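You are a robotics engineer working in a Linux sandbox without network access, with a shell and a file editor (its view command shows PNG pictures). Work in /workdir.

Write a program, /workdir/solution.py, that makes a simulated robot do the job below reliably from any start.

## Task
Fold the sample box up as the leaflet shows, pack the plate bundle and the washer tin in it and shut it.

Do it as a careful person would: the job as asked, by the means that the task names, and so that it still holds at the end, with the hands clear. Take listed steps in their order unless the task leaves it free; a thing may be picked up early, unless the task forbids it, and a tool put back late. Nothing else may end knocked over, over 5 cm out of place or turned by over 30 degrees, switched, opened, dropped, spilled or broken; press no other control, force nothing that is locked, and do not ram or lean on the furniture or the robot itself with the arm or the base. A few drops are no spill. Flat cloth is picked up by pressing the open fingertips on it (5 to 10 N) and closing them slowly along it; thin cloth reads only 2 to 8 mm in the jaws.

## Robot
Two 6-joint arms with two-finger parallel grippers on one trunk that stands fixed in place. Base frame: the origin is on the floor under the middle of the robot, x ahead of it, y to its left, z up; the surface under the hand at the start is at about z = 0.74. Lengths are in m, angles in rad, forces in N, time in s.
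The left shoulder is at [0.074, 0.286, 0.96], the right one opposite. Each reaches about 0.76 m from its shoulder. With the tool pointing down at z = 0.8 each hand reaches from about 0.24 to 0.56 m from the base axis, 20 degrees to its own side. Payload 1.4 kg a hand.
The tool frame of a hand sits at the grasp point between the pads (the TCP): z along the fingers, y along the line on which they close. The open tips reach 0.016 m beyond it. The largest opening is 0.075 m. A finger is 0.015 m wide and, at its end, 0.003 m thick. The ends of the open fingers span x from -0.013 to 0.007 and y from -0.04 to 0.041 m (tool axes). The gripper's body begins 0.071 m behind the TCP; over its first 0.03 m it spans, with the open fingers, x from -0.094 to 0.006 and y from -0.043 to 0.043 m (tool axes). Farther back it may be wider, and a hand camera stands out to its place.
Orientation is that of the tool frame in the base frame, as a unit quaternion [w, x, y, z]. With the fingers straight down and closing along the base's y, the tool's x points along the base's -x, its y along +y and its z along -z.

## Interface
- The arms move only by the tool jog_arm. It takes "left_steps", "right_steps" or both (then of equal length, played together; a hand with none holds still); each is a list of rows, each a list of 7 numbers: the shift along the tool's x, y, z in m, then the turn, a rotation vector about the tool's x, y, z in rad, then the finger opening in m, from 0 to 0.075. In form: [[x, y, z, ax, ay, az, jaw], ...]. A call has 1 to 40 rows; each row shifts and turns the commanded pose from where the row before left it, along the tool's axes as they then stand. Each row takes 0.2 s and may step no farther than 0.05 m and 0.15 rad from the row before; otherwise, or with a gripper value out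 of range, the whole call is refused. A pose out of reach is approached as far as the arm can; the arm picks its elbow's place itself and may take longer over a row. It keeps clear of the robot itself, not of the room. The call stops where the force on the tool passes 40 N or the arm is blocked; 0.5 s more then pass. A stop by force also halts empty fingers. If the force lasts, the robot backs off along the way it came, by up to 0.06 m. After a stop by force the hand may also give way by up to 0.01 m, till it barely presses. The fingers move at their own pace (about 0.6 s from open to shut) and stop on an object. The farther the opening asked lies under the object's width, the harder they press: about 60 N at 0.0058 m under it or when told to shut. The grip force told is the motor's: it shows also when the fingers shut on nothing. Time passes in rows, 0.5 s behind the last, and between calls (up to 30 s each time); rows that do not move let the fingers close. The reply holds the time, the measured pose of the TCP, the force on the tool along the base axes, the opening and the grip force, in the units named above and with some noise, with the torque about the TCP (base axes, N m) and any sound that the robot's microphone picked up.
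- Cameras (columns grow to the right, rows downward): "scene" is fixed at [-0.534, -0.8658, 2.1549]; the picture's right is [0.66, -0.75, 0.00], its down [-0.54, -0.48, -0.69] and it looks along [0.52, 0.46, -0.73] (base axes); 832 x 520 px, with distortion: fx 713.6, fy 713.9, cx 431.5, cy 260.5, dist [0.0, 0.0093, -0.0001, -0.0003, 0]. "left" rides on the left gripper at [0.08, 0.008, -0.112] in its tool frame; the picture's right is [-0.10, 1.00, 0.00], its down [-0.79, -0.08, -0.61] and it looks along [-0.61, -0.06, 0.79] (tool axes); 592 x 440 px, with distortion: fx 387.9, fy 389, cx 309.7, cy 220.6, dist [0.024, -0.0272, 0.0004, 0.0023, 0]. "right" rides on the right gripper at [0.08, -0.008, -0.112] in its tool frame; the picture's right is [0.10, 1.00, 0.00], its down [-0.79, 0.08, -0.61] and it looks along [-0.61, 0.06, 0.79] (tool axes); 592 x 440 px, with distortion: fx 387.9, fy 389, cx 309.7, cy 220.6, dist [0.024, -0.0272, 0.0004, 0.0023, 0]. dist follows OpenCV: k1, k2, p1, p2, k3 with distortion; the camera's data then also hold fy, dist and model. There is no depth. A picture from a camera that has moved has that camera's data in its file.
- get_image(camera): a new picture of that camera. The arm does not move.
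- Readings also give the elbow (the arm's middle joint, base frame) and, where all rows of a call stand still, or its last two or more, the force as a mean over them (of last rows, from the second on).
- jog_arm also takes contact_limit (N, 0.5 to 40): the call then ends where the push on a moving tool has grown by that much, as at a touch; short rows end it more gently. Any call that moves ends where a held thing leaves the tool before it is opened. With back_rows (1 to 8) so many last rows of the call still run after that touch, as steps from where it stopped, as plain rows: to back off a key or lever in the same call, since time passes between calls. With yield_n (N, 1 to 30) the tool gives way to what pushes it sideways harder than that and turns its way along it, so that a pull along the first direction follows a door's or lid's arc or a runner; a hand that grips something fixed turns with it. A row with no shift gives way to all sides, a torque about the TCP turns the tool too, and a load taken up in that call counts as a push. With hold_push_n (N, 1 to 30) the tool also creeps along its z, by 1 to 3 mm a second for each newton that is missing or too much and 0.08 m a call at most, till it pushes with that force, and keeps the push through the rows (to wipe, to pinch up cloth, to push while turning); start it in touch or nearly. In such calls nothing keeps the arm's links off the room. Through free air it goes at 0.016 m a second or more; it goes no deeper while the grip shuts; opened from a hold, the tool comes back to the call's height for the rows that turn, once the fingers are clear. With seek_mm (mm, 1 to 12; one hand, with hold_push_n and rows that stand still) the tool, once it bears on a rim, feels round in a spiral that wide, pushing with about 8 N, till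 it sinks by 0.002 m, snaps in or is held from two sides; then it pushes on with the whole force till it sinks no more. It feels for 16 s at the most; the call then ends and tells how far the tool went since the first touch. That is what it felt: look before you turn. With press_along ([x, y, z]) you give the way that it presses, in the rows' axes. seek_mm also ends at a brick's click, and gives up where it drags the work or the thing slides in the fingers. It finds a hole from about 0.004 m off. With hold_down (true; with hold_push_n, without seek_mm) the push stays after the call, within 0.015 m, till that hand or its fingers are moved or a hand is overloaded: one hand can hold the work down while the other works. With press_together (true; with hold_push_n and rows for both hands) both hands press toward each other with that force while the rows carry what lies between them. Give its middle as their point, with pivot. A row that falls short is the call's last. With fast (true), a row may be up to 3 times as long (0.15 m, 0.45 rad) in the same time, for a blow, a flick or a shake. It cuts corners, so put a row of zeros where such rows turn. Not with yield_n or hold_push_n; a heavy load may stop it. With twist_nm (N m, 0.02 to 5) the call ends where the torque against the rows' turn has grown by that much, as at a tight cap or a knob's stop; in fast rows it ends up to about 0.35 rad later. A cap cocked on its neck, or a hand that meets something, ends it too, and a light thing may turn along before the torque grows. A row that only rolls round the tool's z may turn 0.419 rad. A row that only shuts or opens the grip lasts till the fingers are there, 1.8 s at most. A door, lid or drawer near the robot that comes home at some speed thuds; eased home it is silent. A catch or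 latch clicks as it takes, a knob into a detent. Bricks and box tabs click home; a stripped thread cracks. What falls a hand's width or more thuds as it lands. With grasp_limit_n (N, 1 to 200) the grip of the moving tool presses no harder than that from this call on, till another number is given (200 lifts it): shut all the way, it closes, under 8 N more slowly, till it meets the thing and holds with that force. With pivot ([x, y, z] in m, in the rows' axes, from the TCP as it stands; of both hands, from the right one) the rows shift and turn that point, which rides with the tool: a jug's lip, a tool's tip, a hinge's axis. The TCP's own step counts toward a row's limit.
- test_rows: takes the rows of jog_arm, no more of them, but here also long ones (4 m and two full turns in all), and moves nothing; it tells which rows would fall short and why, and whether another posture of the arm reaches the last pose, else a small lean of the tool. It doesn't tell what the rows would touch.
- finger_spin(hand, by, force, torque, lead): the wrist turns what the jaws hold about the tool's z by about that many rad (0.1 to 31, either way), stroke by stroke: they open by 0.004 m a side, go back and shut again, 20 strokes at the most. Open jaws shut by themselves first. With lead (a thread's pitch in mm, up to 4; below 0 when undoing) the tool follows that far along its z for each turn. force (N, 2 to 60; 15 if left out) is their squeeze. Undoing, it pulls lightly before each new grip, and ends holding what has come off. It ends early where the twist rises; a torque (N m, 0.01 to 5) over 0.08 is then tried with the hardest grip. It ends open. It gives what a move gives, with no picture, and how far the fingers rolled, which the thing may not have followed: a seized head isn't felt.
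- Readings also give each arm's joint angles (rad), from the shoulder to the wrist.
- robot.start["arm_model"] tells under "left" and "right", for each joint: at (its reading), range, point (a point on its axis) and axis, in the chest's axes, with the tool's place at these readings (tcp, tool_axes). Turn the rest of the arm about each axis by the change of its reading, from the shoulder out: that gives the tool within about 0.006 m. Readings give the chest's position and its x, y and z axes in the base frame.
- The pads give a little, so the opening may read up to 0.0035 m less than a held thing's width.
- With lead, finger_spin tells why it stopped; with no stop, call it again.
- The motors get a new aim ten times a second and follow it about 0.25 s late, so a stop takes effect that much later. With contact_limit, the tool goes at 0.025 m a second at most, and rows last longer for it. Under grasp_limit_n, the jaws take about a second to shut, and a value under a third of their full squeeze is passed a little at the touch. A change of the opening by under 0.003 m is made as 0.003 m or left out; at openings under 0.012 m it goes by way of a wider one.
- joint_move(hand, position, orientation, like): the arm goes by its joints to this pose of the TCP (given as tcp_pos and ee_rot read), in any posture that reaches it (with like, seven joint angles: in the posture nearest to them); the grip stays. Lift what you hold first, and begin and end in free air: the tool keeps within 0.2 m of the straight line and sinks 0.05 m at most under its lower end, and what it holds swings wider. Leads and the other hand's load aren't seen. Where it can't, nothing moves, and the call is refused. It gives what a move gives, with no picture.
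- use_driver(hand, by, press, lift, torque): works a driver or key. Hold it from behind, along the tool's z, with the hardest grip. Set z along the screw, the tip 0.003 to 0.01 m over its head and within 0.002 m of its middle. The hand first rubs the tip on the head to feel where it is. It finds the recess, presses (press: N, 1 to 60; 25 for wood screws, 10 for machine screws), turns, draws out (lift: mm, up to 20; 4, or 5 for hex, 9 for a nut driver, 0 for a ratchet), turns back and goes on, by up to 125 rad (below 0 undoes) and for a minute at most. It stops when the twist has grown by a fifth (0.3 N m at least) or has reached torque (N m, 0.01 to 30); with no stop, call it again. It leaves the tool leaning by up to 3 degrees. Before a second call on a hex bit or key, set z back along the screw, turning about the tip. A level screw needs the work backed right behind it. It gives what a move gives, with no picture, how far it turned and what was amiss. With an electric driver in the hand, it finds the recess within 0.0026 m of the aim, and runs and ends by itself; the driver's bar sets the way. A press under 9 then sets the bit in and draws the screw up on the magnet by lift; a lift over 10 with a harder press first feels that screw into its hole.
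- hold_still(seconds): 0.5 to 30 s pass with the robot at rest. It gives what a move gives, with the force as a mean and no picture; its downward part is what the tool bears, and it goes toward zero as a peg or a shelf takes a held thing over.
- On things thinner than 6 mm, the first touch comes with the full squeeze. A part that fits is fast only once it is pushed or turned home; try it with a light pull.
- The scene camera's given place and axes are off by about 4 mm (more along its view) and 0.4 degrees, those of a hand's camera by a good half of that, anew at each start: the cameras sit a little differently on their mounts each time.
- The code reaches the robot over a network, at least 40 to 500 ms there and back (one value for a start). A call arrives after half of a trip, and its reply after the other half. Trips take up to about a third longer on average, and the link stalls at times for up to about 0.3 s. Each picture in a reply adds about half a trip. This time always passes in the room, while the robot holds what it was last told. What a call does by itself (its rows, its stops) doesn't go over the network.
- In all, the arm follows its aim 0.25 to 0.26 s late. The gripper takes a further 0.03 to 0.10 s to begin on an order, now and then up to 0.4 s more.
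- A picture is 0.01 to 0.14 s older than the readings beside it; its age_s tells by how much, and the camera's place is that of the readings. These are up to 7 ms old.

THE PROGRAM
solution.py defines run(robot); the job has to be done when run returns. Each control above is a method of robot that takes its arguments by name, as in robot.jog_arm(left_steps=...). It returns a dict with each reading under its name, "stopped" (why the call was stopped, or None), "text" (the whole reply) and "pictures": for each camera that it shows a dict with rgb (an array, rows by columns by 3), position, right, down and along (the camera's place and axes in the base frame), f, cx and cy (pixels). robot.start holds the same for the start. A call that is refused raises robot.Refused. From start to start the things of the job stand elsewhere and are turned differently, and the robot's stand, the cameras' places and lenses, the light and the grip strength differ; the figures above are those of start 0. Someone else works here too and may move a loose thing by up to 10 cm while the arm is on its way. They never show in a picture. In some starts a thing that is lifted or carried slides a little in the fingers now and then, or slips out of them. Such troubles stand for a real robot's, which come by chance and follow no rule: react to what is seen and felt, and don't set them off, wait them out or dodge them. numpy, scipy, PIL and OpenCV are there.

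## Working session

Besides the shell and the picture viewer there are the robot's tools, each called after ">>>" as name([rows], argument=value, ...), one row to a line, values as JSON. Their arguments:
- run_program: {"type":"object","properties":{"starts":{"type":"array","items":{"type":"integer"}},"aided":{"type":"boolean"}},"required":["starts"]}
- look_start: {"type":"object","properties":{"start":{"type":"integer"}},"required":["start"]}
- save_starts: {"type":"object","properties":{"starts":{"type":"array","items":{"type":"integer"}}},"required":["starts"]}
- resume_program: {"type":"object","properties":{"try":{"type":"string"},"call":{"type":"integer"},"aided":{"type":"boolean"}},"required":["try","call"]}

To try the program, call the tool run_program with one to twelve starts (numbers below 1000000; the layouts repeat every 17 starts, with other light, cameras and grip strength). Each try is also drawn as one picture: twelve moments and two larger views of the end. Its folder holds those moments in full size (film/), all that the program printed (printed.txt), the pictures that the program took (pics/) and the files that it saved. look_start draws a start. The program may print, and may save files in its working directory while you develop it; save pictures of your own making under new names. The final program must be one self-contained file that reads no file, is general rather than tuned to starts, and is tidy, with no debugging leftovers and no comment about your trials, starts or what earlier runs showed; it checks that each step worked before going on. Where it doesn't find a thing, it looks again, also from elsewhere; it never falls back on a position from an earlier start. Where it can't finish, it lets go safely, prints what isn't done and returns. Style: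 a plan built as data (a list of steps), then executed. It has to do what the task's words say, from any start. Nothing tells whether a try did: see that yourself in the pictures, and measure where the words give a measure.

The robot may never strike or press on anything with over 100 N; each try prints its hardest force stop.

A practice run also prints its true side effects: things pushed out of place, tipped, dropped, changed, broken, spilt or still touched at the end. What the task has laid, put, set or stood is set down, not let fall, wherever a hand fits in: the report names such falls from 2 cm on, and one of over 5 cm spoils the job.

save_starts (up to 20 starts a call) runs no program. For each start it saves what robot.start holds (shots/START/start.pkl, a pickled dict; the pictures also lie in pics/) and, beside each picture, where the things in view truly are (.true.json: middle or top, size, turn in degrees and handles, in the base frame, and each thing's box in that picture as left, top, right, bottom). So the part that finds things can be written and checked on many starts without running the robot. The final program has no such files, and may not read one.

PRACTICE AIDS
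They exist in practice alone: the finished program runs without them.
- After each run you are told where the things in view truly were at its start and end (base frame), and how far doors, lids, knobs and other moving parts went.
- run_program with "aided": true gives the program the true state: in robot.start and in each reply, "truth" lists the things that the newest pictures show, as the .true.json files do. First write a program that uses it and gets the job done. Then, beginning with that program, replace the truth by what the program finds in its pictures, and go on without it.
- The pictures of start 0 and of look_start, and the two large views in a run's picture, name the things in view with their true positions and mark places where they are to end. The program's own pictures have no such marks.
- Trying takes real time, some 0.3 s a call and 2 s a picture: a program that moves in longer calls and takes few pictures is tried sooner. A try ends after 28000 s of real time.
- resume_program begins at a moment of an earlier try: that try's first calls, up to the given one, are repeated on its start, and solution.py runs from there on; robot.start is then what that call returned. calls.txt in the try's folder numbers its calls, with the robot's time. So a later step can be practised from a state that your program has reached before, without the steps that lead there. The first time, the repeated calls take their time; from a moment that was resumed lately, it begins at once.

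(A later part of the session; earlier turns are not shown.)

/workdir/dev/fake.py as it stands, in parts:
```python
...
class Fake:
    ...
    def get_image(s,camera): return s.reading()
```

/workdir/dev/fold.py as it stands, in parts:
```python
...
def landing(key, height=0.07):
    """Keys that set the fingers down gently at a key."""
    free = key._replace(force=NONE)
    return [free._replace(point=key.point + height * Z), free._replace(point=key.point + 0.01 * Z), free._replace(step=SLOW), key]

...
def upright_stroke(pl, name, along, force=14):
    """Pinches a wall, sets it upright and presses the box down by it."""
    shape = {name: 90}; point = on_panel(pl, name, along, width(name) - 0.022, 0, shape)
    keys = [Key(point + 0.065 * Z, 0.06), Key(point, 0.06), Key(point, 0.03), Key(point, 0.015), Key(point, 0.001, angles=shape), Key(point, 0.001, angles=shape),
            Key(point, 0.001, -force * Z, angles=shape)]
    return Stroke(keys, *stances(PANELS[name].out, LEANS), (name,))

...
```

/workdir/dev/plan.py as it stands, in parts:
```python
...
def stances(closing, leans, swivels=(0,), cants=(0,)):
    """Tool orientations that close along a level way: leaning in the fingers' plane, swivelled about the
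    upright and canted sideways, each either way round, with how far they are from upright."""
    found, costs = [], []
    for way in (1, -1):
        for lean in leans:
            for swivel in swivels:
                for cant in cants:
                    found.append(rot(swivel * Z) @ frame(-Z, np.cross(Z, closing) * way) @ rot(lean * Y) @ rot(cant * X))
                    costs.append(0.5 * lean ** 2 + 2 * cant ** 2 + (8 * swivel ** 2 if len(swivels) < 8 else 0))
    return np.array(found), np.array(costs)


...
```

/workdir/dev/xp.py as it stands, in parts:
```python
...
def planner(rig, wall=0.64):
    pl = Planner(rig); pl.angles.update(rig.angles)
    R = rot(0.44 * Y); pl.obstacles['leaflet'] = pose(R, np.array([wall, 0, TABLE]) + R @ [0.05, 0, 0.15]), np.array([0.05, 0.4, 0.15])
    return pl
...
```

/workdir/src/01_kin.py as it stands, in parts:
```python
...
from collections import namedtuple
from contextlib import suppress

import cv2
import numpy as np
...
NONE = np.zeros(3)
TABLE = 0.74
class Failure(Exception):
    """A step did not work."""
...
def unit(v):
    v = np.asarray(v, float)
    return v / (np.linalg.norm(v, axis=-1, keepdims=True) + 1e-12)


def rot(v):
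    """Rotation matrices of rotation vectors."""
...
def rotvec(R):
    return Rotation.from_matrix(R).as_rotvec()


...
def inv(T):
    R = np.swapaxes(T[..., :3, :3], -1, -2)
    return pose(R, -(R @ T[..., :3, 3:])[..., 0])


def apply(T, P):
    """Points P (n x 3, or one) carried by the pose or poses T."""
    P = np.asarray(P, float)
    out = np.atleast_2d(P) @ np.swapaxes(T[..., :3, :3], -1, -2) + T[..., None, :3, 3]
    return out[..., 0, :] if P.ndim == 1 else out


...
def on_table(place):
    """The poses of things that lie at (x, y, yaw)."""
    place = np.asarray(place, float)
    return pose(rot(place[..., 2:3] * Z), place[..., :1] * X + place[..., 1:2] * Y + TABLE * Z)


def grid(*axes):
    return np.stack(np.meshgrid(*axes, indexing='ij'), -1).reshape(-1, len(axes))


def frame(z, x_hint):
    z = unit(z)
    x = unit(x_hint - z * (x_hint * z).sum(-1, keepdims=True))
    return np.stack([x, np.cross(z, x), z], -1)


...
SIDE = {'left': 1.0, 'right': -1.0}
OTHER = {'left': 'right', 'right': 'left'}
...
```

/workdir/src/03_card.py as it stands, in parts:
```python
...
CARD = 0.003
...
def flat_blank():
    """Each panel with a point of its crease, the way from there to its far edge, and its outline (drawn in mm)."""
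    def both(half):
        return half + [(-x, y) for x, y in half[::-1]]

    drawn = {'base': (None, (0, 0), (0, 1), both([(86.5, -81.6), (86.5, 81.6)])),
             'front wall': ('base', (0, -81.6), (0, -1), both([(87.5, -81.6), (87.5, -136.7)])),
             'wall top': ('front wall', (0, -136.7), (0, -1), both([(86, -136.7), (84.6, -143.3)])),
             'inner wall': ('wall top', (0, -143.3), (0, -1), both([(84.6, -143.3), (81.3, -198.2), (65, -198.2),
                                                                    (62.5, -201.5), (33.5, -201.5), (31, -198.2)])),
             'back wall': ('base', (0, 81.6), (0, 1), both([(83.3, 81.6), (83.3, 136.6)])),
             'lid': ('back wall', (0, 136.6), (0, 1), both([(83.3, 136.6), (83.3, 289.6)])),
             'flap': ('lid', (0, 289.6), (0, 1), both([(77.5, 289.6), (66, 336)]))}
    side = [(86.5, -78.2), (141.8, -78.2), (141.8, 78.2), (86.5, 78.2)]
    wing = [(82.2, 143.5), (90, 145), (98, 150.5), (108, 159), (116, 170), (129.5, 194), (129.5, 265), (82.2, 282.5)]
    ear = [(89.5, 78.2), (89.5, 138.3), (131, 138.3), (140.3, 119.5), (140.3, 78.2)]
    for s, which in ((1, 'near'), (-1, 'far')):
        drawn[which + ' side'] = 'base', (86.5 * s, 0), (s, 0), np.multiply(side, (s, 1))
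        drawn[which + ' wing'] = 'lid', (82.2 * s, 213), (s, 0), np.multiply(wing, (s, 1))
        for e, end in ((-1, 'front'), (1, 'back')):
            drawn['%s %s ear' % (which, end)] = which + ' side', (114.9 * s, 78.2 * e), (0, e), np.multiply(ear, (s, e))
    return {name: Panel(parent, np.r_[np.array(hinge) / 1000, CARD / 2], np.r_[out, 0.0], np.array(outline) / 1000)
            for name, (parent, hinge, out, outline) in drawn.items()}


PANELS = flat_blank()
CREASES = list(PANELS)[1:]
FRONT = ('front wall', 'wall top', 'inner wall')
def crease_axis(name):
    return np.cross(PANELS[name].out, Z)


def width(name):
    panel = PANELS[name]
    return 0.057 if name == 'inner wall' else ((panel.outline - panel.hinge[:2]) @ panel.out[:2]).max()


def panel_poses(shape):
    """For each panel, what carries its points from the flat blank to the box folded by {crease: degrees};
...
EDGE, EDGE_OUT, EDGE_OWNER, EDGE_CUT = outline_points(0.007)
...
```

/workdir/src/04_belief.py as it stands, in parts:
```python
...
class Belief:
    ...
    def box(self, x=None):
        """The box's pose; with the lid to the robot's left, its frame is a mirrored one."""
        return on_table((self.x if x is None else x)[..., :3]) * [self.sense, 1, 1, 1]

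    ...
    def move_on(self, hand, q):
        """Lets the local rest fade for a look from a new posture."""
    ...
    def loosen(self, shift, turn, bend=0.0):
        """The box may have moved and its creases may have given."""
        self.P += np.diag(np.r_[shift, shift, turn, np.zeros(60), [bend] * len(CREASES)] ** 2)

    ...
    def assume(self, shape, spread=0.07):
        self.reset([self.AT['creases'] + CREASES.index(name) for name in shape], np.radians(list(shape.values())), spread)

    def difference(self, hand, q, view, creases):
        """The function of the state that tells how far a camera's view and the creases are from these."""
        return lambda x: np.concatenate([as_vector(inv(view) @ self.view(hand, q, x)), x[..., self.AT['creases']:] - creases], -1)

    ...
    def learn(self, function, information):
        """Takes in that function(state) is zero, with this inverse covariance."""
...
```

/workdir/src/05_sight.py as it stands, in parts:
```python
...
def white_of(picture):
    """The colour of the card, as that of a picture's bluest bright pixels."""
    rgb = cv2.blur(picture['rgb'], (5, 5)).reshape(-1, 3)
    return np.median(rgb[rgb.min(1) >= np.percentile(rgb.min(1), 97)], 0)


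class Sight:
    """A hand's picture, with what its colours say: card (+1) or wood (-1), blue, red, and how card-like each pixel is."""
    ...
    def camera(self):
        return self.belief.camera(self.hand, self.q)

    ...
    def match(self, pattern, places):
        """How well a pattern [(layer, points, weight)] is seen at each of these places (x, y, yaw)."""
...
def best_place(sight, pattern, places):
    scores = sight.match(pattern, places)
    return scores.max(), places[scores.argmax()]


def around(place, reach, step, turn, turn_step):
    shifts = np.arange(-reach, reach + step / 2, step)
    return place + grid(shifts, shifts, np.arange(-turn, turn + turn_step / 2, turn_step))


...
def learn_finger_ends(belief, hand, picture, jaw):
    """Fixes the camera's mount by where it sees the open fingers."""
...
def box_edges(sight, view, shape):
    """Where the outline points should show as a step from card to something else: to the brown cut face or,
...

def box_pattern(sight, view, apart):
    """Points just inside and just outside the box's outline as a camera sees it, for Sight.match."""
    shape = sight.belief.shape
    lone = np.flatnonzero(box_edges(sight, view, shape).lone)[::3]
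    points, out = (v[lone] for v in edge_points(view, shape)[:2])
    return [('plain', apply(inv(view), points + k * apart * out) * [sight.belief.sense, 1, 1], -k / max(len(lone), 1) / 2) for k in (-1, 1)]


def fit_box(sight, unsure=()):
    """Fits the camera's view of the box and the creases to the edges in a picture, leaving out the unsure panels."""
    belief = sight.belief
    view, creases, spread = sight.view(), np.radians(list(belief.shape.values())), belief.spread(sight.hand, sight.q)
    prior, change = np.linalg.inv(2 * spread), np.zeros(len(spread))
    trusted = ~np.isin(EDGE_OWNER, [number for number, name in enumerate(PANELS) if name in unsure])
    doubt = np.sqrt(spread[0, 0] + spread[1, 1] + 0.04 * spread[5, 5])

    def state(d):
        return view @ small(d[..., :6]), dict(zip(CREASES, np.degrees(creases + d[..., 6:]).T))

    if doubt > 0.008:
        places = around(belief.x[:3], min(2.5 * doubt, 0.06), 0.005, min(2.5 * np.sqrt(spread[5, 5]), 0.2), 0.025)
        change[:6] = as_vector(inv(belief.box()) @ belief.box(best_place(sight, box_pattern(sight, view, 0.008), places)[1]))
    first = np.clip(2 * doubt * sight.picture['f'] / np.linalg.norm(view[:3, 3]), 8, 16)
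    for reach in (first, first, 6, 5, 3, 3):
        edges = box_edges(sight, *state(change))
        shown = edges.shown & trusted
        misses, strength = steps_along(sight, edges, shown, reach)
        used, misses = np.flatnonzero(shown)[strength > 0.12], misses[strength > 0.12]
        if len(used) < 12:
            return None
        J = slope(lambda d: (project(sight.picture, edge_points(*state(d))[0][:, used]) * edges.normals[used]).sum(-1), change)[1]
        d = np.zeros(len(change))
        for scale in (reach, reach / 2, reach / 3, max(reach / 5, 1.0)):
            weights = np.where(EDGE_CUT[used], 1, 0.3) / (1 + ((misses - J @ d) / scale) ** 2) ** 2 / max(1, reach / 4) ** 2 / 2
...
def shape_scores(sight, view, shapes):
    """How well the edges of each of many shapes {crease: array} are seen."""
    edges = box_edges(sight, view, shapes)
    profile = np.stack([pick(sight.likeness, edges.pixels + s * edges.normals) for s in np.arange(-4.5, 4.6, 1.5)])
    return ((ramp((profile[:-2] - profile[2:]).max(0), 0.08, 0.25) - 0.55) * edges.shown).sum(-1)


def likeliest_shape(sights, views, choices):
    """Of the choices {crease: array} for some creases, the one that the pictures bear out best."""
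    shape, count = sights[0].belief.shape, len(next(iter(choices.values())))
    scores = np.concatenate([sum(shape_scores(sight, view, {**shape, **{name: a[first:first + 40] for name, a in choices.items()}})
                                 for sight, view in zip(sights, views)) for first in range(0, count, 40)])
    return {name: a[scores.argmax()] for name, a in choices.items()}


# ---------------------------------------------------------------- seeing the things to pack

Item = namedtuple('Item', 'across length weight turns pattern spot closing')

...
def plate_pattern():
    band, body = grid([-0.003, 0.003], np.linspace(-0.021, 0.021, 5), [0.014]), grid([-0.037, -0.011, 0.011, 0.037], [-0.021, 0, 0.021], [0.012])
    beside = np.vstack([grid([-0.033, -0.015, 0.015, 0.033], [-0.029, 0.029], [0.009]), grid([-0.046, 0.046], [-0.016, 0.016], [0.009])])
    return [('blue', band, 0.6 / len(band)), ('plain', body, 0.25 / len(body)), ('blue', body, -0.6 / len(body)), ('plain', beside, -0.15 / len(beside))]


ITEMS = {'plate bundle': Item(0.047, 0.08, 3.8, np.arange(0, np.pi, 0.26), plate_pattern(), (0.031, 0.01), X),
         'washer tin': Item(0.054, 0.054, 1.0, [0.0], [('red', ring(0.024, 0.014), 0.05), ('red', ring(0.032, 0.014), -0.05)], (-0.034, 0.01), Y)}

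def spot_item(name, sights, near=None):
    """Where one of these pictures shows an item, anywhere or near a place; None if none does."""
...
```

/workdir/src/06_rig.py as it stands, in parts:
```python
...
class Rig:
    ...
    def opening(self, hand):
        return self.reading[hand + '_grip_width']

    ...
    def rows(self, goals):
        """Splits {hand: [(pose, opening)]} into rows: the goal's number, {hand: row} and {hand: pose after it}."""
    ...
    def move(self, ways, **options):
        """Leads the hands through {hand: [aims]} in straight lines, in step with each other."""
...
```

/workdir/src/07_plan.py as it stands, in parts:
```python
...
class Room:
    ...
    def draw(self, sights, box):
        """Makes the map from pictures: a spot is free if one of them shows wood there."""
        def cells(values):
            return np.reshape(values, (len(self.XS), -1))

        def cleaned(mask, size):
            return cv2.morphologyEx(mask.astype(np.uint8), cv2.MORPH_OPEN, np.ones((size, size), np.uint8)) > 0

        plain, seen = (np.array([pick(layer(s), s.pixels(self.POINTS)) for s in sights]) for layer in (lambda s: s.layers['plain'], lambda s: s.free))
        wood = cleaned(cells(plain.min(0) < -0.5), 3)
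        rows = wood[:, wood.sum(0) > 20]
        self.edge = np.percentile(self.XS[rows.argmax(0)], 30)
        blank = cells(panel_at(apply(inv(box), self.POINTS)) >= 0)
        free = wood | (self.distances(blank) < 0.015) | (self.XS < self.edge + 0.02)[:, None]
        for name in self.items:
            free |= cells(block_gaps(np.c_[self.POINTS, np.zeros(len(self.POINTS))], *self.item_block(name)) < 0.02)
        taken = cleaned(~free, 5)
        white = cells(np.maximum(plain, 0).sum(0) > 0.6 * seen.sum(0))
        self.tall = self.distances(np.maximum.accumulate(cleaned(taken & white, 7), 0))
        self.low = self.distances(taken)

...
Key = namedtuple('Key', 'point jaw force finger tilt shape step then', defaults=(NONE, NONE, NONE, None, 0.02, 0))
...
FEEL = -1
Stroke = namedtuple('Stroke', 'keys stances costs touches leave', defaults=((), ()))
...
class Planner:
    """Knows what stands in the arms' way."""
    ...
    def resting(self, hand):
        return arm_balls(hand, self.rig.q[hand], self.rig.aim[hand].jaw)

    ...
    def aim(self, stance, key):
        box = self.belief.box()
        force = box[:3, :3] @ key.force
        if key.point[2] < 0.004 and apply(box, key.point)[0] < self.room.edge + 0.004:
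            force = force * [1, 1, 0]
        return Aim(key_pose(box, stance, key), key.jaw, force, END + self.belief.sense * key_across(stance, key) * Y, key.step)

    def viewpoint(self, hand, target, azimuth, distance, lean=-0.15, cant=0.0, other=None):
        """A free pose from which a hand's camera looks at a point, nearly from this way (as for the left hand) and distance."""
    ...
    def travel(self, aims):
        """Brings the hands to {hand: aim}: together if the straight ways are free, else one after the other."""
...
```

View /workdir/v/m.png

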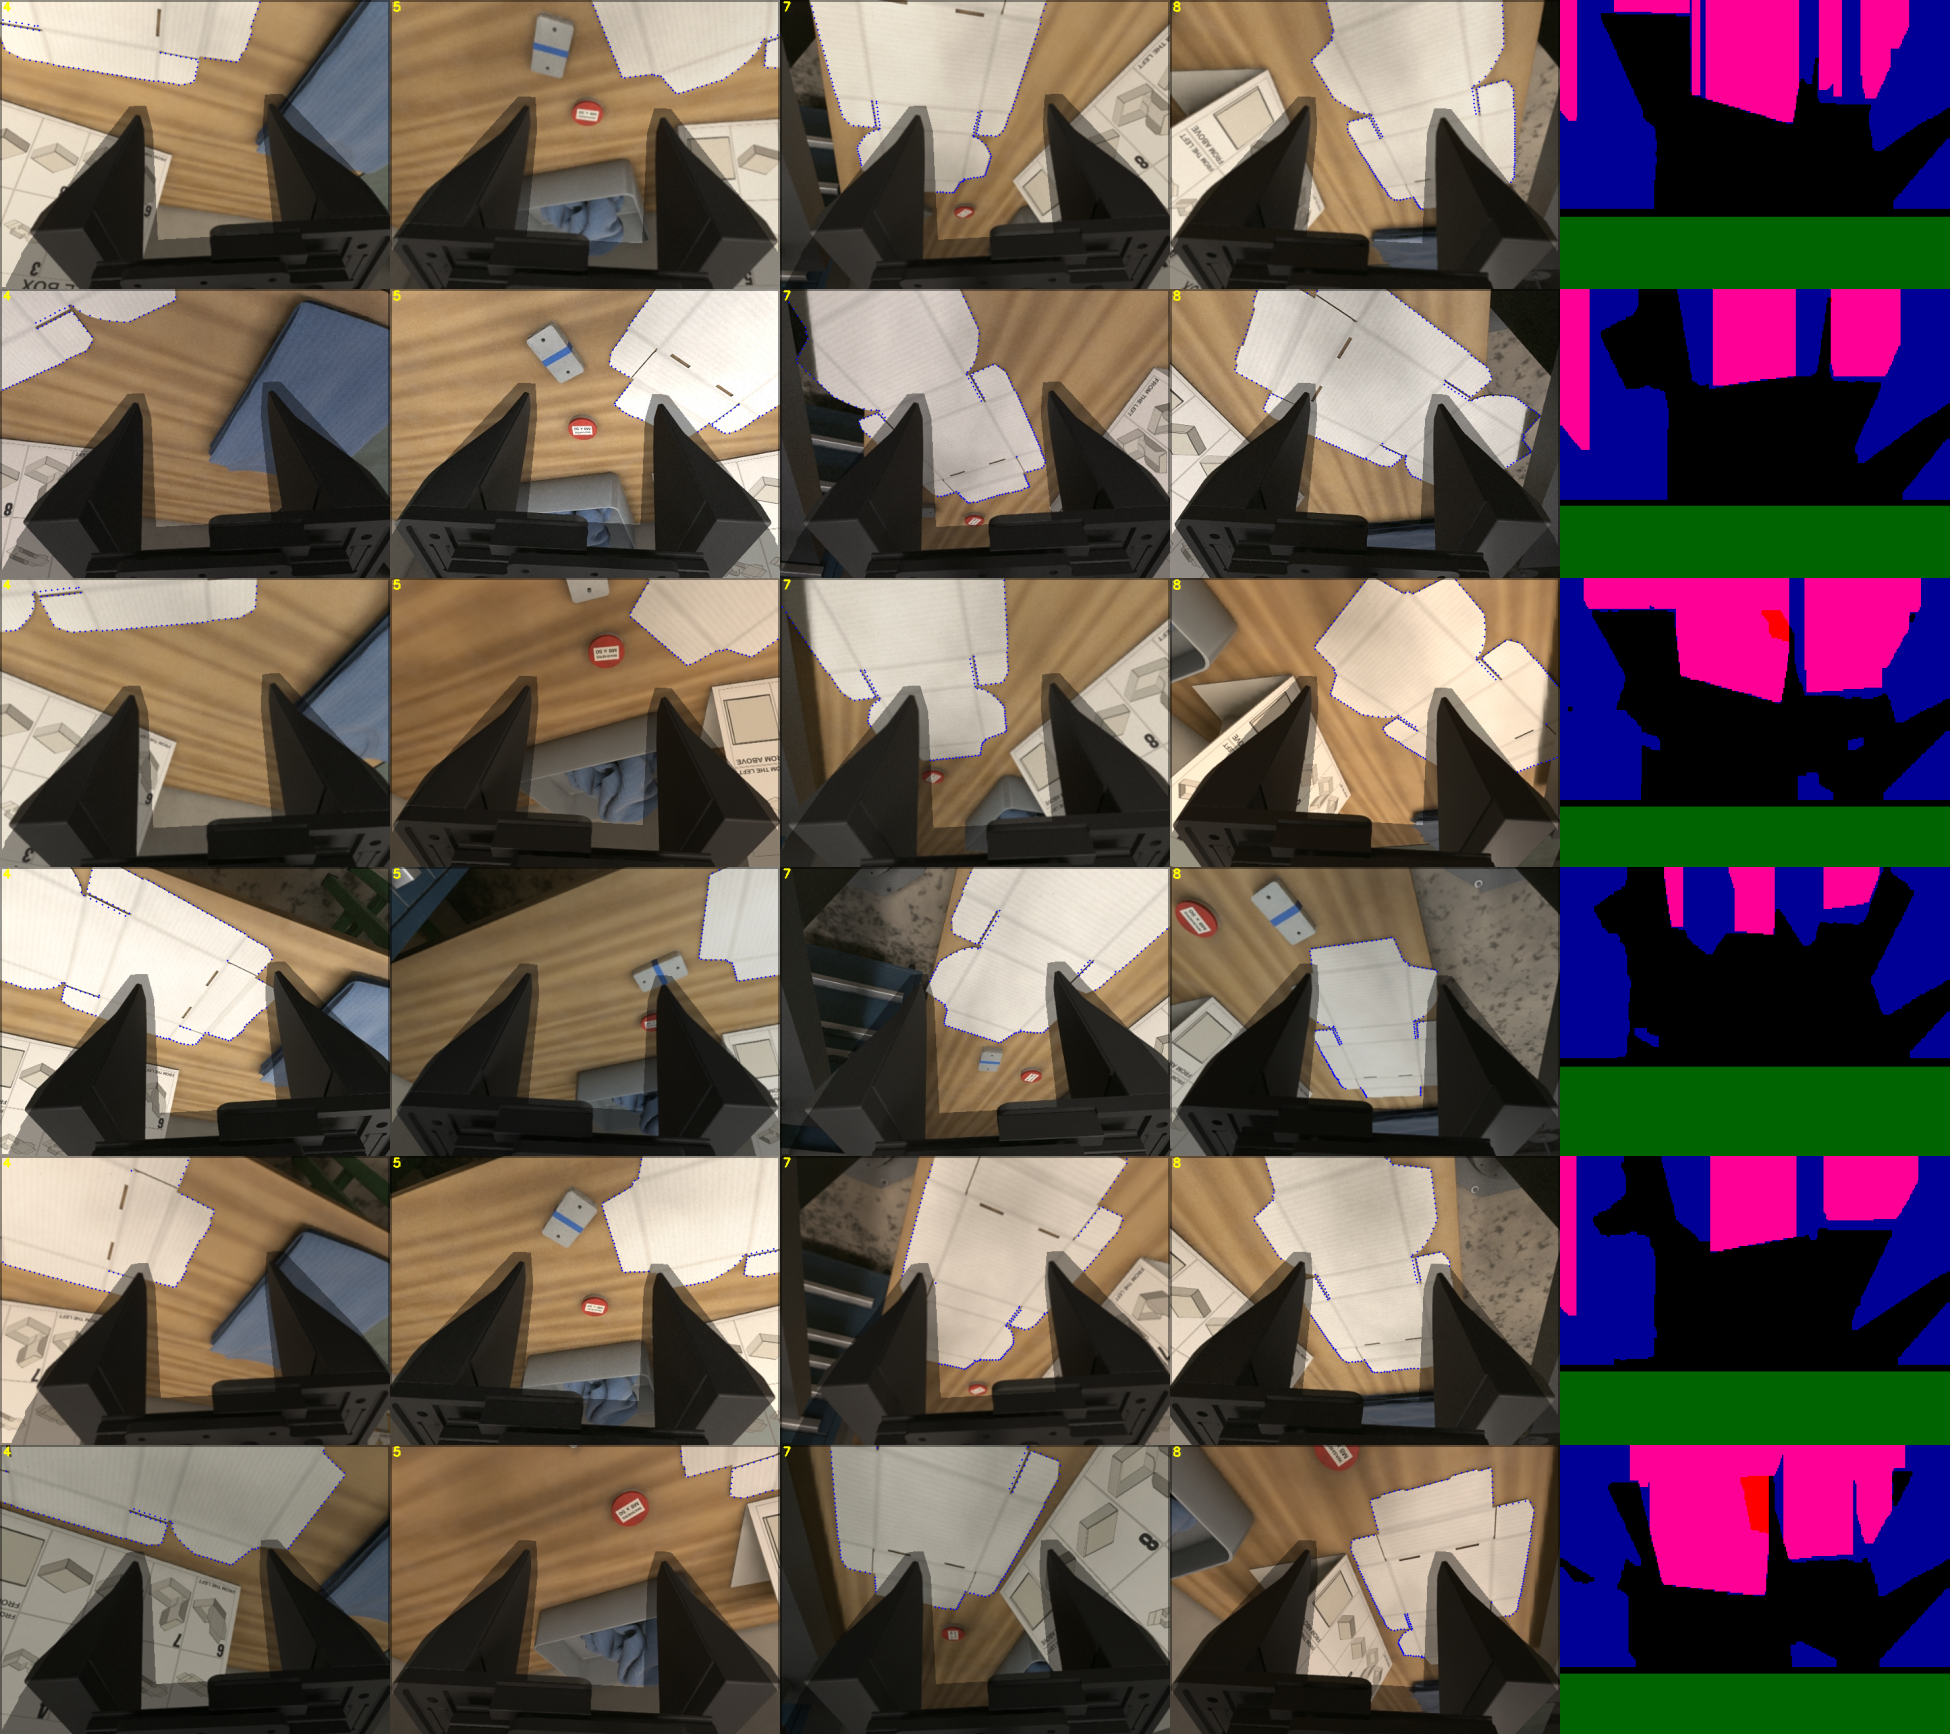

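```bash
cd /workdir; cat runs/068_start7/calls.txt
```

```text
1 0.8 s joint_move
2 1.8 s joint_move
3 3.8 s jog_arm
4 4.0 s get_image
5 4.4 s get_image
6 8.0 s jog_arm
7 8.2 s get_image
8 8.6 s get_image
```

```bash
cd /workdir; cat > src/08_eyes.py <<'E'


# ---------------------------------------------------------------- looking
# Views are given as for the left hand: the way from the thing to the camera, the distance, and the tool's lean and cant.

SEARCHES = [{h: (np.array([x, y * SIDE[h], TABLE]), azimuth, 0.42, 0.0) for h in SIDE}
            for x, y, azimuth in ((0.37, 0.3, 3.6), (0.38, 0.08, 1.9), (0.3, 0.28, 1.9), (0.52, 0.25, 2.6), (0.32, 0.12, 3.0), (0.42, 0.46, 3.6))]
CALIBRATIONS = [(1.6, 0.3, 0.45, 0.0), (1.3, 0.33, -0.3, 0.1), (2.9, 0.3, 0.1, 0.4), (4.6, 0.3, 0.4, 0.0)]
WATCHES = [(2.3, 0.36, -0.1), (1.5, 0.36, 0.15), (2.9, 0.42, 0.0)]


def carried_by(names):
    """These panels with all that hang on them."""
    names = list(names)
    for name in CREASES:
        if PANELS[name].parent in names:
            names.append(name)
    return names


def angle_choices(name):
    """The angles that a crease may have, together with those that give way with it."""
    if name == 'wall top':
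        wall, bend = grid(np.arange(0, 100, 6.0), np.arange(0, 100, 6.0)).T
        return {'front wall': wall, 'wall top': bend, 'inner wall': bend}
    if name == 'lid':
        return dict(zip(('back wall', 'lid'), grid(np.arange(0, 95, 3.0), np.arange(0, 100, 6.0)).T))
    return {name: np.arange(-6, 176, 3.0)}


def fits(fit, share):
    return fit is not None and fit.found.sum() >= max(20, share * fit.shown.sum())


class Eyes:
    """Keeps the belief and the map up with what the hands' cameras see."""

    def __init__(self, rig, planner):
        self.rig, self.belief, self.planner, self.room = rig, rig.belief, planner, planner.room
        self.white = {}

    def sight(self, hand):
        picture = self.rig.robot.get_image(camera=hand)['pictures'][hand]
        if hand not in self.white:
            self.white[hand] = white_of(picture)
        return Sight(self.belief, hand, picture, self.white[hand], self.rig.opening(hand), self.planner.resting(OTHER[hand]))

    def visit(self, views):
        """Takes a picture for each of {hand: arguments of Planner.viewpoint}."""
        aims = {}
        for hand, view in views.items():
            aims[hand] = self.planner.viewpoint(hand, *view, other=aims.get(OTHER[hand]))
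        self.planner.travel(aims)
        return [self.sight(hand) for hand in views]

    def visit_box(self, view):
        """Each hand looks at its end of the box."""
        lid = apply(panel_poses(self.belief.shape)['lid'], [0, 0.21, 0])
        ends = sorted(apply(self.belief.box(), np.array([[0, -0.05, 0.01], lid * [1, 0.9, 0.6]])), key=lambda p: -p[1])
        return self.visit({hand: (end, *view) for hand, end in zip(SIDE, ends)})

    def fit(self, sight, unsure=()):
        self.belief.move_on(sight.hand, sight.q)
        return fit_box(sight, carried_by(unsure))

    def register(self, sight, share=0.55):
        """Learns from a picture, if the box's edges in it fit."""
        fit = self.fit(sight)
        if fits(fit, share):
            self.belief.learn(self.belief.difference(sight.hand, sight.q, fit.view, fit.creases), fit.information)
        return fit

    def find_blank(self, sights):
        """Tries the best match of each picture, either way round, on all the pictures."""
        belief, before, best = self.belief, deepcopy(vars(self.belief)), (150, None)
        pattern = box_pattern(sights[0], inv(sights[0].camera()) @ on_table([0.4, 0.1, np.pi]), 0.014)
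        places = grid(np.arange(0.2, 0.6, 0.015), np.arange(-0.3, 0.36, 0.015), np.arange(-1.57, 1.57, 0.07))
        guesses = [(*best_place(sight, pattern, places + turn * Z), sight) for sight in sights for turn in (0, np.pi)]
        for _, place, first in sorted(guesses, key=lambda guess: -guess[0])[:6]:
            belief.sense = -np.sign(np.cos(place[2]))
            belief.place(place, 0.05, 0.1)
            found = [self.register(sight) for sight in sorted(sights, key=lambda sight: sight is not first)]
            score = sum(3 * fit.found.sum() - 2 * fit.shown.sum() for fit in found if fit)
            best = max(best, (score, deepcopy(vars(belief))), key=lambda b: b[0])
            vars(belief).update(deepcopy(before))
        vars(belief).update(best[1] or before)
        return best[1] is not None

    def spot(self, name, sights, near=None):
        place = spot_item(name, sights, near)
        if place is not None:
            self.room.items[name] = place
        return place is not None

    def survey(self):
        """Finds the blank and the items, maps the table, and learns the arms' errors from views of the blank."""
        sights, found = self.visit(SEARCHES[0]), False
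        for views in SEARCHES[1:]:
            sights += self.visit(views)
            for sight in sights[:4] if len(sights) == 4 else ():
                learn_finger_ends(self.belief, sight.hand, sight.picture, self.rig.opening(sight.hand))
            found = found or self.find_blank(sights)
            if all([self.spot(name, sights) for name in ITEMS]) and found:
                break
        if not found:
            raise Failure('the blank is not to be seen')
        self.room.draw(sights, self.belief.box())
        for view in CALIBRATIONS:
            for sight in self.visit_box(view):
                learn_finger_ends(self.belief, sight.hand, sight.picture, self.rig.opening(sight.hand))
                self.register(sight)
                sights.append(sight)
        for name in self.room.items:
            self.spot(name, sights, self.room.items[name])
        self.room.draw(sights, self.belief.box())

    def find_item(self, name):
        """Looks for an item where it was, then all over the table."""
        near = self.room.items.pop(name, None)
        views = [] if near is None else [{'left' if near[1] > 0 else 'right': (np.r_[near[:2], TABLE], 2.4, 0.33, 0.3)}]
        if not any(self.spot(name, self.visit(view)) for view in views + SEARCHES):
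            raise Failure('the %s is not to be seen' % name)

    def follow_box(self, sights, unsure):
        """Finds the box again if it was moved."""
        places = np.vstack([self.belief.x[:3], around(self.belief.x[:3], 0.13, 0.008, 0.5, 0.04)])
        scores = sum(sight.match(box_pattern(sight, sight.view(), 0.008, carried_by(unsure)), places) for sight in sights)
        if scores.max() > scores[0] + 0.1:
            self.belief.place(places[scores.argmax()], 0.008, 0.03)

    def scan(self, sights, names):
        """Finds creases anew among all the angles they may have."""
        found = [(sight, self.fit(sight, [crease for name in names for crease in angle_choices(name)])) for sight in sights]
        views = {sight: fit.view for sight, fit in found if fits(fit, 0.4)}
        for name in names if views else ():
            self.belief.assume(likeliest_shape(views, angle_choices(name)))
        return bool(views)

    def look(self, unsure=()):
        """Looks at the box with both hands, if need be from several sides, and finds the unsure creases anew."""
        self.belief.loosen(0.003, 0.02, 0.03)
        for view in WATCHES:
            sights = self.visit_box(view)
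            self.follow_box(sights, [crease for name in unsure for crease in angle_choices(name)])
            if self.scan(sights, unsure):
                found = [fit for fit in map(self.fit, sights) if fit]
                shown, seen = (np.bincount(np.concatenate([EDGE_OWNER[getattr(fit, which)] for fit in found] + [[len(PANELS)]])) for which in ('shown', 'found'))
                amiss = [name for number, name in enumerate(PANELS) if number and shown[number] >= 8 and seen[number] < 0.35 * shown[number]]
                if amiss:
                    self.scan(sights, list(dict.fromkeys('wall top' if name in FRONT else 'lid' if name == 'back wall' else name for name in amiss)))
                if any([fits(self.register(sight), 0.65) for sight in sights]):
                    return
        raise Failure('the box is not to be made out')

    def glance(self, hand):
        """Makes sure from close by that the box is where it was, and sharpens the aim."""
        self.belief.loosen(0.0005, 0.002)
        sight = self.sight(hand)
        expected = box_edges(sight, sight.view(), self.belief.shape).shown.sum()
        if not fits(self.register(sight, 0.6), 0.5) and expected > 45:
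            raise Failure('the box is not where it was')
E
cat > src/09_strokes.py <<'E'


# ---------------------------------------------------------------- strokes
# A crease holds about 0.2 N m and springs back to six tenths of how far it was bent, so each is overfolded and held.
# No finger gets under a flat panel, so each is first cracked: held down while the rest of the blank is tipped up.

LEANS = np.arange(-0.7, 0.75, 0.1)
SLOW = 0.0035
WALL = 0.0096


def on_panel(shape, name, along, out, depth=0.0):
    """A point of a panel, given from its crease's middle: along +x or +y, outward, and toward the inner face."""
    panel = PANELS[name]
    return apply(panel_poses(shape)[name], panel.hinge + along * np.abs(crease_axis(name)) + out * panel.out + depth * Z)


def panel_ways(shape, name):
    """The way toward a panel's far edge, and the way it moves when folded on."""
    R = panel_poses(shape)[name][:3, :3]
    return R @ PANELS[name].out, R @ Z


def stances(closing, leans=LEANS, swivels=(0,), cants=(0,)):
    """Tool orientations that close along a level way: leaning in the fingers' plane, swivelled about the
    upright and canted sideways, each either way round, with how far they are from upright."""
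    way, lean, swivel, cant = grid((1, -1), leans, swivels, cants).T[..., None]
    found = rot(swivel * Z) @ frame(-Z + 0 * way, np.cross(Z, closing) * way) @ rot(lean * Y) @ rot(cant * X)
    return found, (0.5 * lean ** 2 + 2 * cant ** 2 + 8 * swivel ** 2 * (np.ptp(swivels) < 1))[:, 0]


def edge_stances(out):
    found, costs = stances(out, swivels=(-0.1, 0, 0.1))
    return found, costs + 30 * np.maximum(0, found[:, 2, 0] - 0.35)


def any_stances():
    return stances(X, swivels=np.arange(0, 3.1, 0.26))


def above(key, height):
    return key._replace(point=key.point + height * Z, force=NONE, step=0.02, then=0)


def landing(key, height=0.07):
    """Keys that set the fingers down gently at a key."""
    return [above(key, height), above(key, 0.01), key._replace(force=NONE, step=SLOW, then=0), key]


def holding(point, panel, shape, force=22, jaw=0.05):
    """Presses a panel on the table with the open fingers, while the box takes this shape."""
    keys = landing(Key(np.r_[point[:2], CARD], jaw, -force * Z))
    return Stroke(keys[:-1] + [keys[-1]._replace(shape=shape)], *any_stances(), (panel,), [keys[2], keys[0]])


def pinching(shape, wall, along, force, then=None):
    """Pinches a wall, sets it upright and presses the box down by it."""
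    upright, thick, wide = {**shape, wall: 90}, *((WALL, 0.04) if wall == 'front wall' else (CARD, 0.06))
    key = Key(on_panel(upright, wall, along, width(wall) - 0.022, (thick - CARD) / 2), wide)
    shut = key._replace(jaw=thick - 0.002, shape=upright)
    keys = [above(key, 0.065), key, key._replace(jaw=0.03), key._replace(jaw=0.018), shut, shut, shut._replace(force=-force * Z, shape=then or upright)]
    return Stroke(keys, *stances(PANELS[wall].out), FRONT if wall == 'front wall' else (wall,), [shut, key._replace(jaw=0.04), above(key._replace(jaw=0.04), 0.065)])


def prying(shape, name, edge, along, end=44):
    """Cracks a crease of the flat blank: tips the blank up by a finger pressed against the opposite edge."""
    axis, out, length = crease_axis(edge), PANELS[edge].out, width(edge)

    def bent(angle):
        return {**shape, name: angle, edge: 0, 'held': name}

    def key(angle, reach, force, step, then=0):
        point = on_panel(bent(angle), edge, along, reach, -CARD / 2)
        return Key(point, 0.045, force, out, (0.6 * np.radians(angle) - 0.15) * axis, bent(angle), step, then)

    def lifting(share, lift, step, then=0):
        outward, onward = panel_ways(bent(share * end), edge)
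        return key(share * end, length, -6 * outward + lift * onward, step, then)

    keys = landing(key(0, length + 0.009, -3 * Z, 0.02, FEEL)) + [key(0, length, -2 * Z - 6 * out, 0.005)]
    keys += [lifting(0.08, 0.5, 0.003), lifting(0.35, 2, 0.007), lifting(0.7, 2, 0.007), lifting(1, 2, 0.007, 7),
             lifting(0.7, 0.6, 0.012), lifting(0.4, 0, 0.012), key(0.35 * end, length + 0.015, NONE, 0.012)]
    return (Stroke(keys + [above(keys[-1], 0.05)], *edge_stances(out), (edge, 'base')),
            holding(on_panel(bent(0), name, along, 0.021), name, bent(end), jaw=0.03))


def hoisting(shape, name, handle, along, spot, end=48):
    """Cracks a crease: tips the box up by a side that stands."""
    def bent(angle):
        return {**shape, name: angle, 'held': name}

    def grip(angle, depth=0.024):
        return on_panel(bent(angle), handle, along, width(handle) - depth)

    def key(share, jaw, pull=0.0, depth=0.024, step=0.008, then=0):
        angle = share * end
        way = (grip(angle + 1) - grip(angle)) / np.radians(1)
        turn = panel_poses(bent(angle))[handle][:3, :3] @ rot(-np.pi / 2 * crease_axis(handle))
        return Key(grip(angle, depth), jaw, pull * (0.25 * way / (way @ way) + 0.4 * Z), NONE, rotvec(turn), bent(angle), step, then)

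    keys = [key(0, 0.04, depth=-0.04, step=0.02), key(0, 0.04, step=0.02), key(0, 0.001), key(0, 0.001),
            key(0.35, 0.001, 1), key(0.7, 0.001, 1), key(1, 0.001, 0.7, then=7), key(0.65, 0.001, 0.3), key(0.3, 0.001),
            key(0.3, 0.04), key(0.3, 0.04), key(0.3, 0.04, depth=-0.04, step=0.02)]
    return (Stroke(keys, *stances(PANELS[handle].out), (handle,)),
            holding(on_panel(bent(0), name, *spot), name, bent(end), 20, 0.03))


def sweep_keys(bent, name, along, angles, lever, lean, jaws, finger):
    """A finger goes under a cracked panel's edge and leads it through these angles."""
    axis, out, keys = crease_axis(name), PANELS[name].out, []
    for angle in angles:
        outward, onward = panel_ways(bent(angle), name)
        rise = np.arctan2(outward[2], outward @ out) % (2 * np.pi)
        tilt = np.interp(rise, [1.6, 2.2], [lean, 0])
        way = -outward if rise + tilt > np.pi / 2 else rot(-tilt * axis) @ -Z
        point = on_panel(bent(angle), name, along, width(name), -CARD / 2) + np.interp(rise, [0.4, 1, 1.6], [0.008, 0.015, 0.013]) * way
        push = np.interp(rise, [0.55, 1.1], [0.2, 0]) / lever
        key = Key(np.maximum(point, [-1, -1, 0]), np.interp(angle, *jaws), (0.125 + 0.12 * angle / 135) / lever * onward - push * outward,
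                  finger * out, -tilt * axis, bent(angle), 0.007)
        if not keys and angle < 40:
            keys = landing(key._replace(point=point * [1, 1, 0] + 0.012 * out, force=-2 * Z, step=0.02, then=FEEL))
            key = key._replace(point=point * [1, 1, 0], force=-Z - push * out, step=0.005)
        elif not keys:
            beside = key._replace(point=point + 0.012 * out)
            keys = [above(beside, 0.06), above(beside, 0)]
        keys.append(key)
    return keys


def sweeping(shape, name, along, end, press, seconds):
    """Folds a cracked panel over, presses on it and lets it come back."""
    start = max(shape[name], 5)
    keys = sweep_keys(lambda angle: {**shape, name: angle}, name, along, np.r_[start, np.linspace(start + 10, end, 11)],
                      width(name), 0.2, ([70, 125], [0.045, 0.02]), 1)
    last = keys[-1]._replace(then=seconds)
    back = [key._replace(force=NONE) for key in keys[-1:-4:-1]]
    keys += [last._replace(force=-press * (Z + 0.25 * PANELS[name].out)) if press else last] + back + [above(back[-1], 0.06)]
    return Stroke(keys, *edge_stances(PANELS[name].out), (name, PANELS[name].parent))


def tucking(shape, ear, roll, end=150):
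    """Turns an ear of a standing side inward with the shut fingers, low down."""
    side = PANELS[ear].parent
    upward, along = np.sign(crease_axis(ear) @ PANELS[side].out), -0.017 * PANELS[side].out[0]

    def key(angle, force=0.0, depth=-0.0055, then=0):
        bent = {**shape, ear: angle}
        point = np.minimum(on_panel(bent, ear, along, 0.043, depth), [1, 1, 0.016])
        turn = np.radians(np.clip(angle, 0, 120) - 90) * roll * upward * Z
        return Key(point, 0.0, force * panel_ways(bent, ear)[1] * [1, 1, 0], NONE, turn, bent, 0.01, then)

    start = min(shape[ear], 90)
    first, last = key(start, depth=-0.028), key(0.58 * end, depth=-0.014)
    keys = [above(first, 0.06), first] + [key(angle, 3 if angle < 45 else 1.2) for angle in np.linspace(start + 10, end, 9)[:-1]]
    keys += [key(end, 1.2, then=2), last, above(last, 0.06)]
    found, costs = stances(X, np.arange(-2, 3) * 0.15, np.arange(-2, 3) * 0.2, (-0.15, 0, 0.15))
    costs = costs + 6 * np.maximum(0, -(rot(first.tilt) @ found)[:, :, 2] @ (panel_ways({**shape, ear: 0}, ear)[1] * [1, 1, 0]))
    ahead = found[:, :, 0] @ PANELS[ear].out < 0
    return Stroke(keys, found[ahead], costs[ahead] + 0.85 - roll, (ear, side))


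ROLL_PAUSE = -8


def rolling(shape, way):
    """Lifts the front wall by the inner wall's edge and rolls that over and down, till both lie between the fingers."""
    def bent(angle):
        bend = max(angle - 90, 0) / 2
        return {**shape, 'front wall': angle - 2 * bend, 'wall top': bend, 'inner wall': bend}

    def key(point, jaw, force, state):
        return Key(np.r_[0.042 * way, point], jaw, np.array(force, float), Y, NONE, state, 0.007)

    def over(state, force, away=0.0):
        return key(on_panel(state, 'inner wall', 0, 0.037, -CARD / 2 - away)[1:], 0.055, force, state)

    start = sum(shape[name] for name in FRONT)
    if start < 75:
        keys = sweep_keys(bent, 'inner wall', 0.042 * way, np.r_[max(start, 6), np.linspace(start + 10, 90, 6)], 0.117, 0.45, ([25, 80], [0, 0.055]), -1)
    else:
        keys = [above(over(shape, NONE, 0.015), 0.06), over(shape, NONE, 0.015), over(shape, (0, 1.5, -1))]
    keys += [over(bent(angle), force) for angle, force in ((120, (0, 3, -1.7)), (140, (0, 2.4, -3)), (160, (0, 1.5, -4.2))) if angle > min(start + 20, 150)]
    keys += [key(point, jaw, force, bent(angle)) for angle, point, jaw, force in (
        (180, (-0.039, 0.058), 0.055, (0, 0, -5.5)), (200, (-0.041, 0.042), 0.05, (0, -1, -6)), (230, (-0.044, 0.025), 0.044, (0, -2, -6)),
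        (240, (-0.057, 0.024), 0.03, (0, -1, -4)), (245, (-0.063, 0.024), 0.03, (0, 0, -2)))]
    free = keys[-1]._replace(force=NONE, shape=bent(270))
    keys += [keys[-1]._replace(jaw=0.03), free, above(free, 0.06)._replace(step=0.01)]
    found, costs = stances(Y, (-0.42, 0.42), (-0.08, 0, 0.08))
    used = (found[:, 2, 0] > 0) & (found[:, 0, 0] * way > 0)
    return Stroke(keys, found[used], costs[used], FRONT + ('near front ear', 'far front ear'))


def latching(shape):
    """Presses the inner wall's two tabs home."""
    keys = []
    for x in (0.035, -0.035):
        key = Key(np.array([x, -0.0775, 0.059]), 0.0, -25 * Z, shape=shape)
        keys += [above(key, 0.035), key._replace(force=-3 * Z, step=0.005), key._replace(then=0.5), key._replace(force=NONE), above(key, 0.035)]
    return Stroke(keys, *stances(Y), FRONT)


def lid_at(shape, angle):
    """The shape with the lid turned this far from the table: the back wall goes first."""
    lid = max(shape['lid'], angle - 90)
    return {**shape, 'back wall': angle - lid, 'lid': lid}


def raising(shape, wing, end=50):
    """Cracks the back wall's crease: lifts the lid by a wing."""
    def bent(angle):
        return {**lid_at(shape, angle), wing: 95}

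    def grip(angle, depth=0.022):
        return on_panel(bent(angle), wing, 0, width(wing) - depth)

    def key(angle, jaw, pull=0.0, depth=0.022, step=0.012, then=0):
        way = (grip(angle + 1) - grip(angle)) / np.radians(1)
        turn = rot(np.radians(angle - 25) * X) @ rot(np.radians(5) * crease_axis(wing))
        return Key(grip(angle, depth), jaw, pull * 0.25 * way / (way @ way), NONE, rotvec(turn), bent(angle), step, then)

    start, rest = shape['back wall'] + shape['lid'], 0.45 * end
    keys = [key(start, 0.075, depth=-0.04, step=0.02), key(start, 0.075, step=0.02), key(start, 0.03), key(start, 0.001), key(start, 0.001)]
    keys += [key(angle, 0.001, 1, then=4 * (angle == end)) for angle in np.linspace(start + 12, end, 4)]
    keys += [key(0.7 * end, 0.001), key(rest, 0.001), key(rest, 0.04), key(rest, 0.075), key(rest, 0.075, depth=-0.04, step=0.02)]
    return Stroke(keys, *stances(PANELS[wing].out), (wing,))


def lid_key(shape, angle, push=None):
    """The shut fingers lead the lid near its front edge."""
    bent = lid_at(shape, angle)
    outward, onward = panel_ways(bent, 'lid')
    tilt = np.interp(angle, [90, 130], [0.3, 0])
    way = -outward if np.radians(angle) + tilt > np.pi / 2 else rot(-tilt * X) @ -Z
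    point = on_panel(bent, 'lid', 0.025, width('lid') + CARD / 2, -CARD / 2) + np.interp(angle, [120, 150], [0.022, 0.035]) * way
    push = np.interp(angle, [80, 100, 150], [0.8, 1.6, 1.2]) if push is None else push
    return Key(point + 0.003 * Y * (angle < 150), 0.0, push * onward - np.interp(angle, [30, 70], [1.5, 0]) * outward, NONE, -tilt * X, bent, 0.012)


def lid_keys(shape, end):
    start = min(shape['back wall'] + shape['lid'], end - 2)
    first = lid_key(shape, start)
    behind = first._replace(point=first.point + 0.02 * Y)
    return [above(behind, 0.08), above(behind, 0), first] + [lid_key(shape, angle) for angle in np.linspace(start, end, 2 + int((end - start) / 11))[1:]]


def lid_stances():
    return stances(Y, swivels=(-0.2, 0, 0.2))


def tipping(shape, end=112):
    """Folds the back wall up by the lid, and lets it come back."""
    keys = lid_keys(shape, end)
    back = [lid_key({**shape, 'lid': 0.3 * (end - 90)}, angle)._replace(force=NONE) for angle in (95, 80, 65, 52)]
    keys += [keys[-1]._replace(then=6)] + back + [back[-1]._replace(point=back[-1].point + [0, 0.035, 0.02])]
    return Stroke(keys, *lid_stances(), ('lid', 'flap'))


def shutting(shape):
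    """One hand leads the lid down while the other pushes the flap in behind the front wall."""
    def flap_key(angle, flap, push, away=0.0):
        bent = {**lid_at(shape, angle), 'flap': flap}
        return Key(on_panel(bent, 'flap', -0.02, 0.031, -0.0035 - away), 0.0, push * panel_ways(bent, 'flap')[1], NONE, NONE, bent, 0.008)

    loose = max(shape['flap'], 58)
    steps = [(135, loose, 0, 0.045), (150, loose, 0, 0.025), (150, loose, 0, 0.003), (152, 85, 2), (154, 106, 4), (159, 106, 4), (164, 106, 4), (167, 106, 4)]
    lid, flap = lid_keys(shape, 124), [flap_key(*step) for step in steps]
    flap = [flap[0]._replace(shape=key.shape, step=0.02) for key in lid] + flap
    lid += [lid_key(shape, step[0]) for step in steps] + [lid_key(shape, *step) for step in ((169, 2), (175, 2.5), (180, 3), (180, 5), (180, 0))]
    lid.append(above(lid[-1], 0.06))
    away = [flap[-1]._replace(point=flap[-1].point + shift, force=NONE) for shift in ([0, -0.02, 0.012], [0, -0.04, 0.03])]
    flap += [away[min(i, 1)]._replace(shape={**key.shape, 'flap': 90}) for i, key in enumerate(lid[len(flap):])]
    slopes, swings, rolls = grid((0.7, 0.8, 0.9), np.arange(-2, 3) * 0.25, np.arange(12) * np.pi / 6).T[..., None]
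    pokes = frame(np.sin(slopes) * (rot(swings * Z) @ Y) - np.cos(slopes) * Z, Z) @ rot(rolls * Z)
    return (Stroke([key._replace(shape=other.shape) for key, other in zip(lid, flap)], *lid_stances(), ('lid', 'flap')),
            Stroke(flap, pokes, ((slopes - 0.8) ** 2 + 0.5 * swings ** 2)[:, 0], ('base',)))


def dragging(move, spot, force=9):
    """Slides the flat blank by the fingers' friction; move is its new pose in its own frame."""
    start, turn = np.r_[spot, CARD], rotvec(move[:3, :3])
    way = unit(apply(move, start) - start)
    end = Key(apply(move, start) + 0.003 * way, 0.05, -force * Z, NONE, turn, None, 0.008)
    keys, pull = landing(Key(start, 0.05, -force * Z)), force * (0.55 * way - Z)
    return Stroke(keys + [keys[-1]._replace(force=pull), end._replace(force=pull), end, above(end, 0.004), above(end, 0.07)], *any_stances(), ('base', 'lid'))


def towing(shape, move, wall):
    """Slides the box by a wall that stands."""
    grip = pinching(shape, wall, 0, 0)
    moved = [key._replace(point=apply(move, key.point), tilt=rotvec(move[:3, :3]), step=0.008) for key in grip.leave]
    return Stroke(grip.keys + moved, grip.stances, grip.costs, tuple(PANELS))


def carrying(name, start, goal, turn, height):
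    """Picks an item up at one place (x, y, yaw) and sets it down, turned by so much, at another."""
    item = ITEMS[name]
    pick = Key(np.r_[start[:2], 0.003], 0.075, NONE, NONE, -turn * Z, None, 0.006)
    put = Key(np.r_[goal[:2], height + 0.0035], 0.0, item.weight * Z, NONE, NONE, None, 0.004)
    loose = put._replace(jaw=item.across + 0.012, force=NONE)
    keys = [above(pick, 0.08), above(pick, 0.02), pick, above(pick, 0.08)._replace(jaw=0.0, force=put.force, step=0.012),
            above(put, 0.11)._replace(force=put.force), above(put, 0.012)._replace(force=put.force, step=0.012), put, loose, above(loose, 0.1)]
    return Stroke(keys, *stances(rot(goal[2] * Z) @ Y), (name,))
E
python3 - <<'E'
p='/workdir/src/01_kin.py'; s=open(p).read()
s=s.replace("from contextlib import suppress\n","from contextlib import suppress\nfrom copy import deepcopy\n")
open(p,'w').write(s)
p='/workdir/src/05_sight.py'; s=open(p).read()
s=s.replace('''def box_pattern(sight, view, apart):''','''def sure_edges(unsure):
    return ~np.isin(EDGE_OWNER, [number for number, name in enumerate(PANELS) if name in unsure])


def box_pattern(sight, view, apart, unsure=()):''')
s=s.replace("lone = np.flatnonzero(box_edges(sight, view, shape).lone)[::3]","lone = np.flatnonzero(box_edges(sight, view, shape).lone & sure_edges(unsure))[::3]")
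s=s.replace("    trusted = ~np.isin(EDGE_OWNER, [number for number, name in enumerate(PANELS) if name in unsure])\n","")
s=s.replace("edges.shown & trusted","edges.shown & sure_edges(unsure)").replace("box_pattern(sight, view, 0.008), places","box_pattern(sight, view, 0.008, unsure), places")
old=s[s.index("def likeliest_shape"):s.index("# ---------------------------------------------------------------- seeing the things")]
s=s.replace(old,'''def likeliest_shape(views, choices):
    """Of the choices {crease: array} for some creases, the one that the pictures {sight: view} bear out best."""
    shape, count = next(iter(views)).belief.shape, len(next(iter(choices.values())))
    scores = np.concatenate([sum(shape_scores(sight, view, {**shape, **{name: a[first:first + 40] for name, a in choices.items()}})
                                 for sight, view in views.items()) for first in range(0, count, 40)])
    scores -= sum(np.minimum(np.abs(a - shape[name]) / 30, 1) for name, a in choices.items())
    return {name: a[scores.argmax()] for name, a in choices.items()}


''')
s=s.replace("'across length weight turns pattern spot closing'","'across length weight turns pattern berth'")
s=s.replace("plate_pattern(), (0.031, 0.01), X)","plate_pattern(), (0.031, 0.005, np.pi / 2))").replace("(-0.034, 0.01), Y)","(-0.034, 0.005, 0))")
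open(p,'w').write(s)
p='/workdir/src/07_plan.py'; s=open(p).read()
s=s.replace("self.edge = np.percentile(self.XS[rows.argmax(0)], 30)","self.edge = np.percentile(self.XS[rows.argmax(0)], 15)")
open(p,'w').write(s)
E
```

```text
(no output)
```

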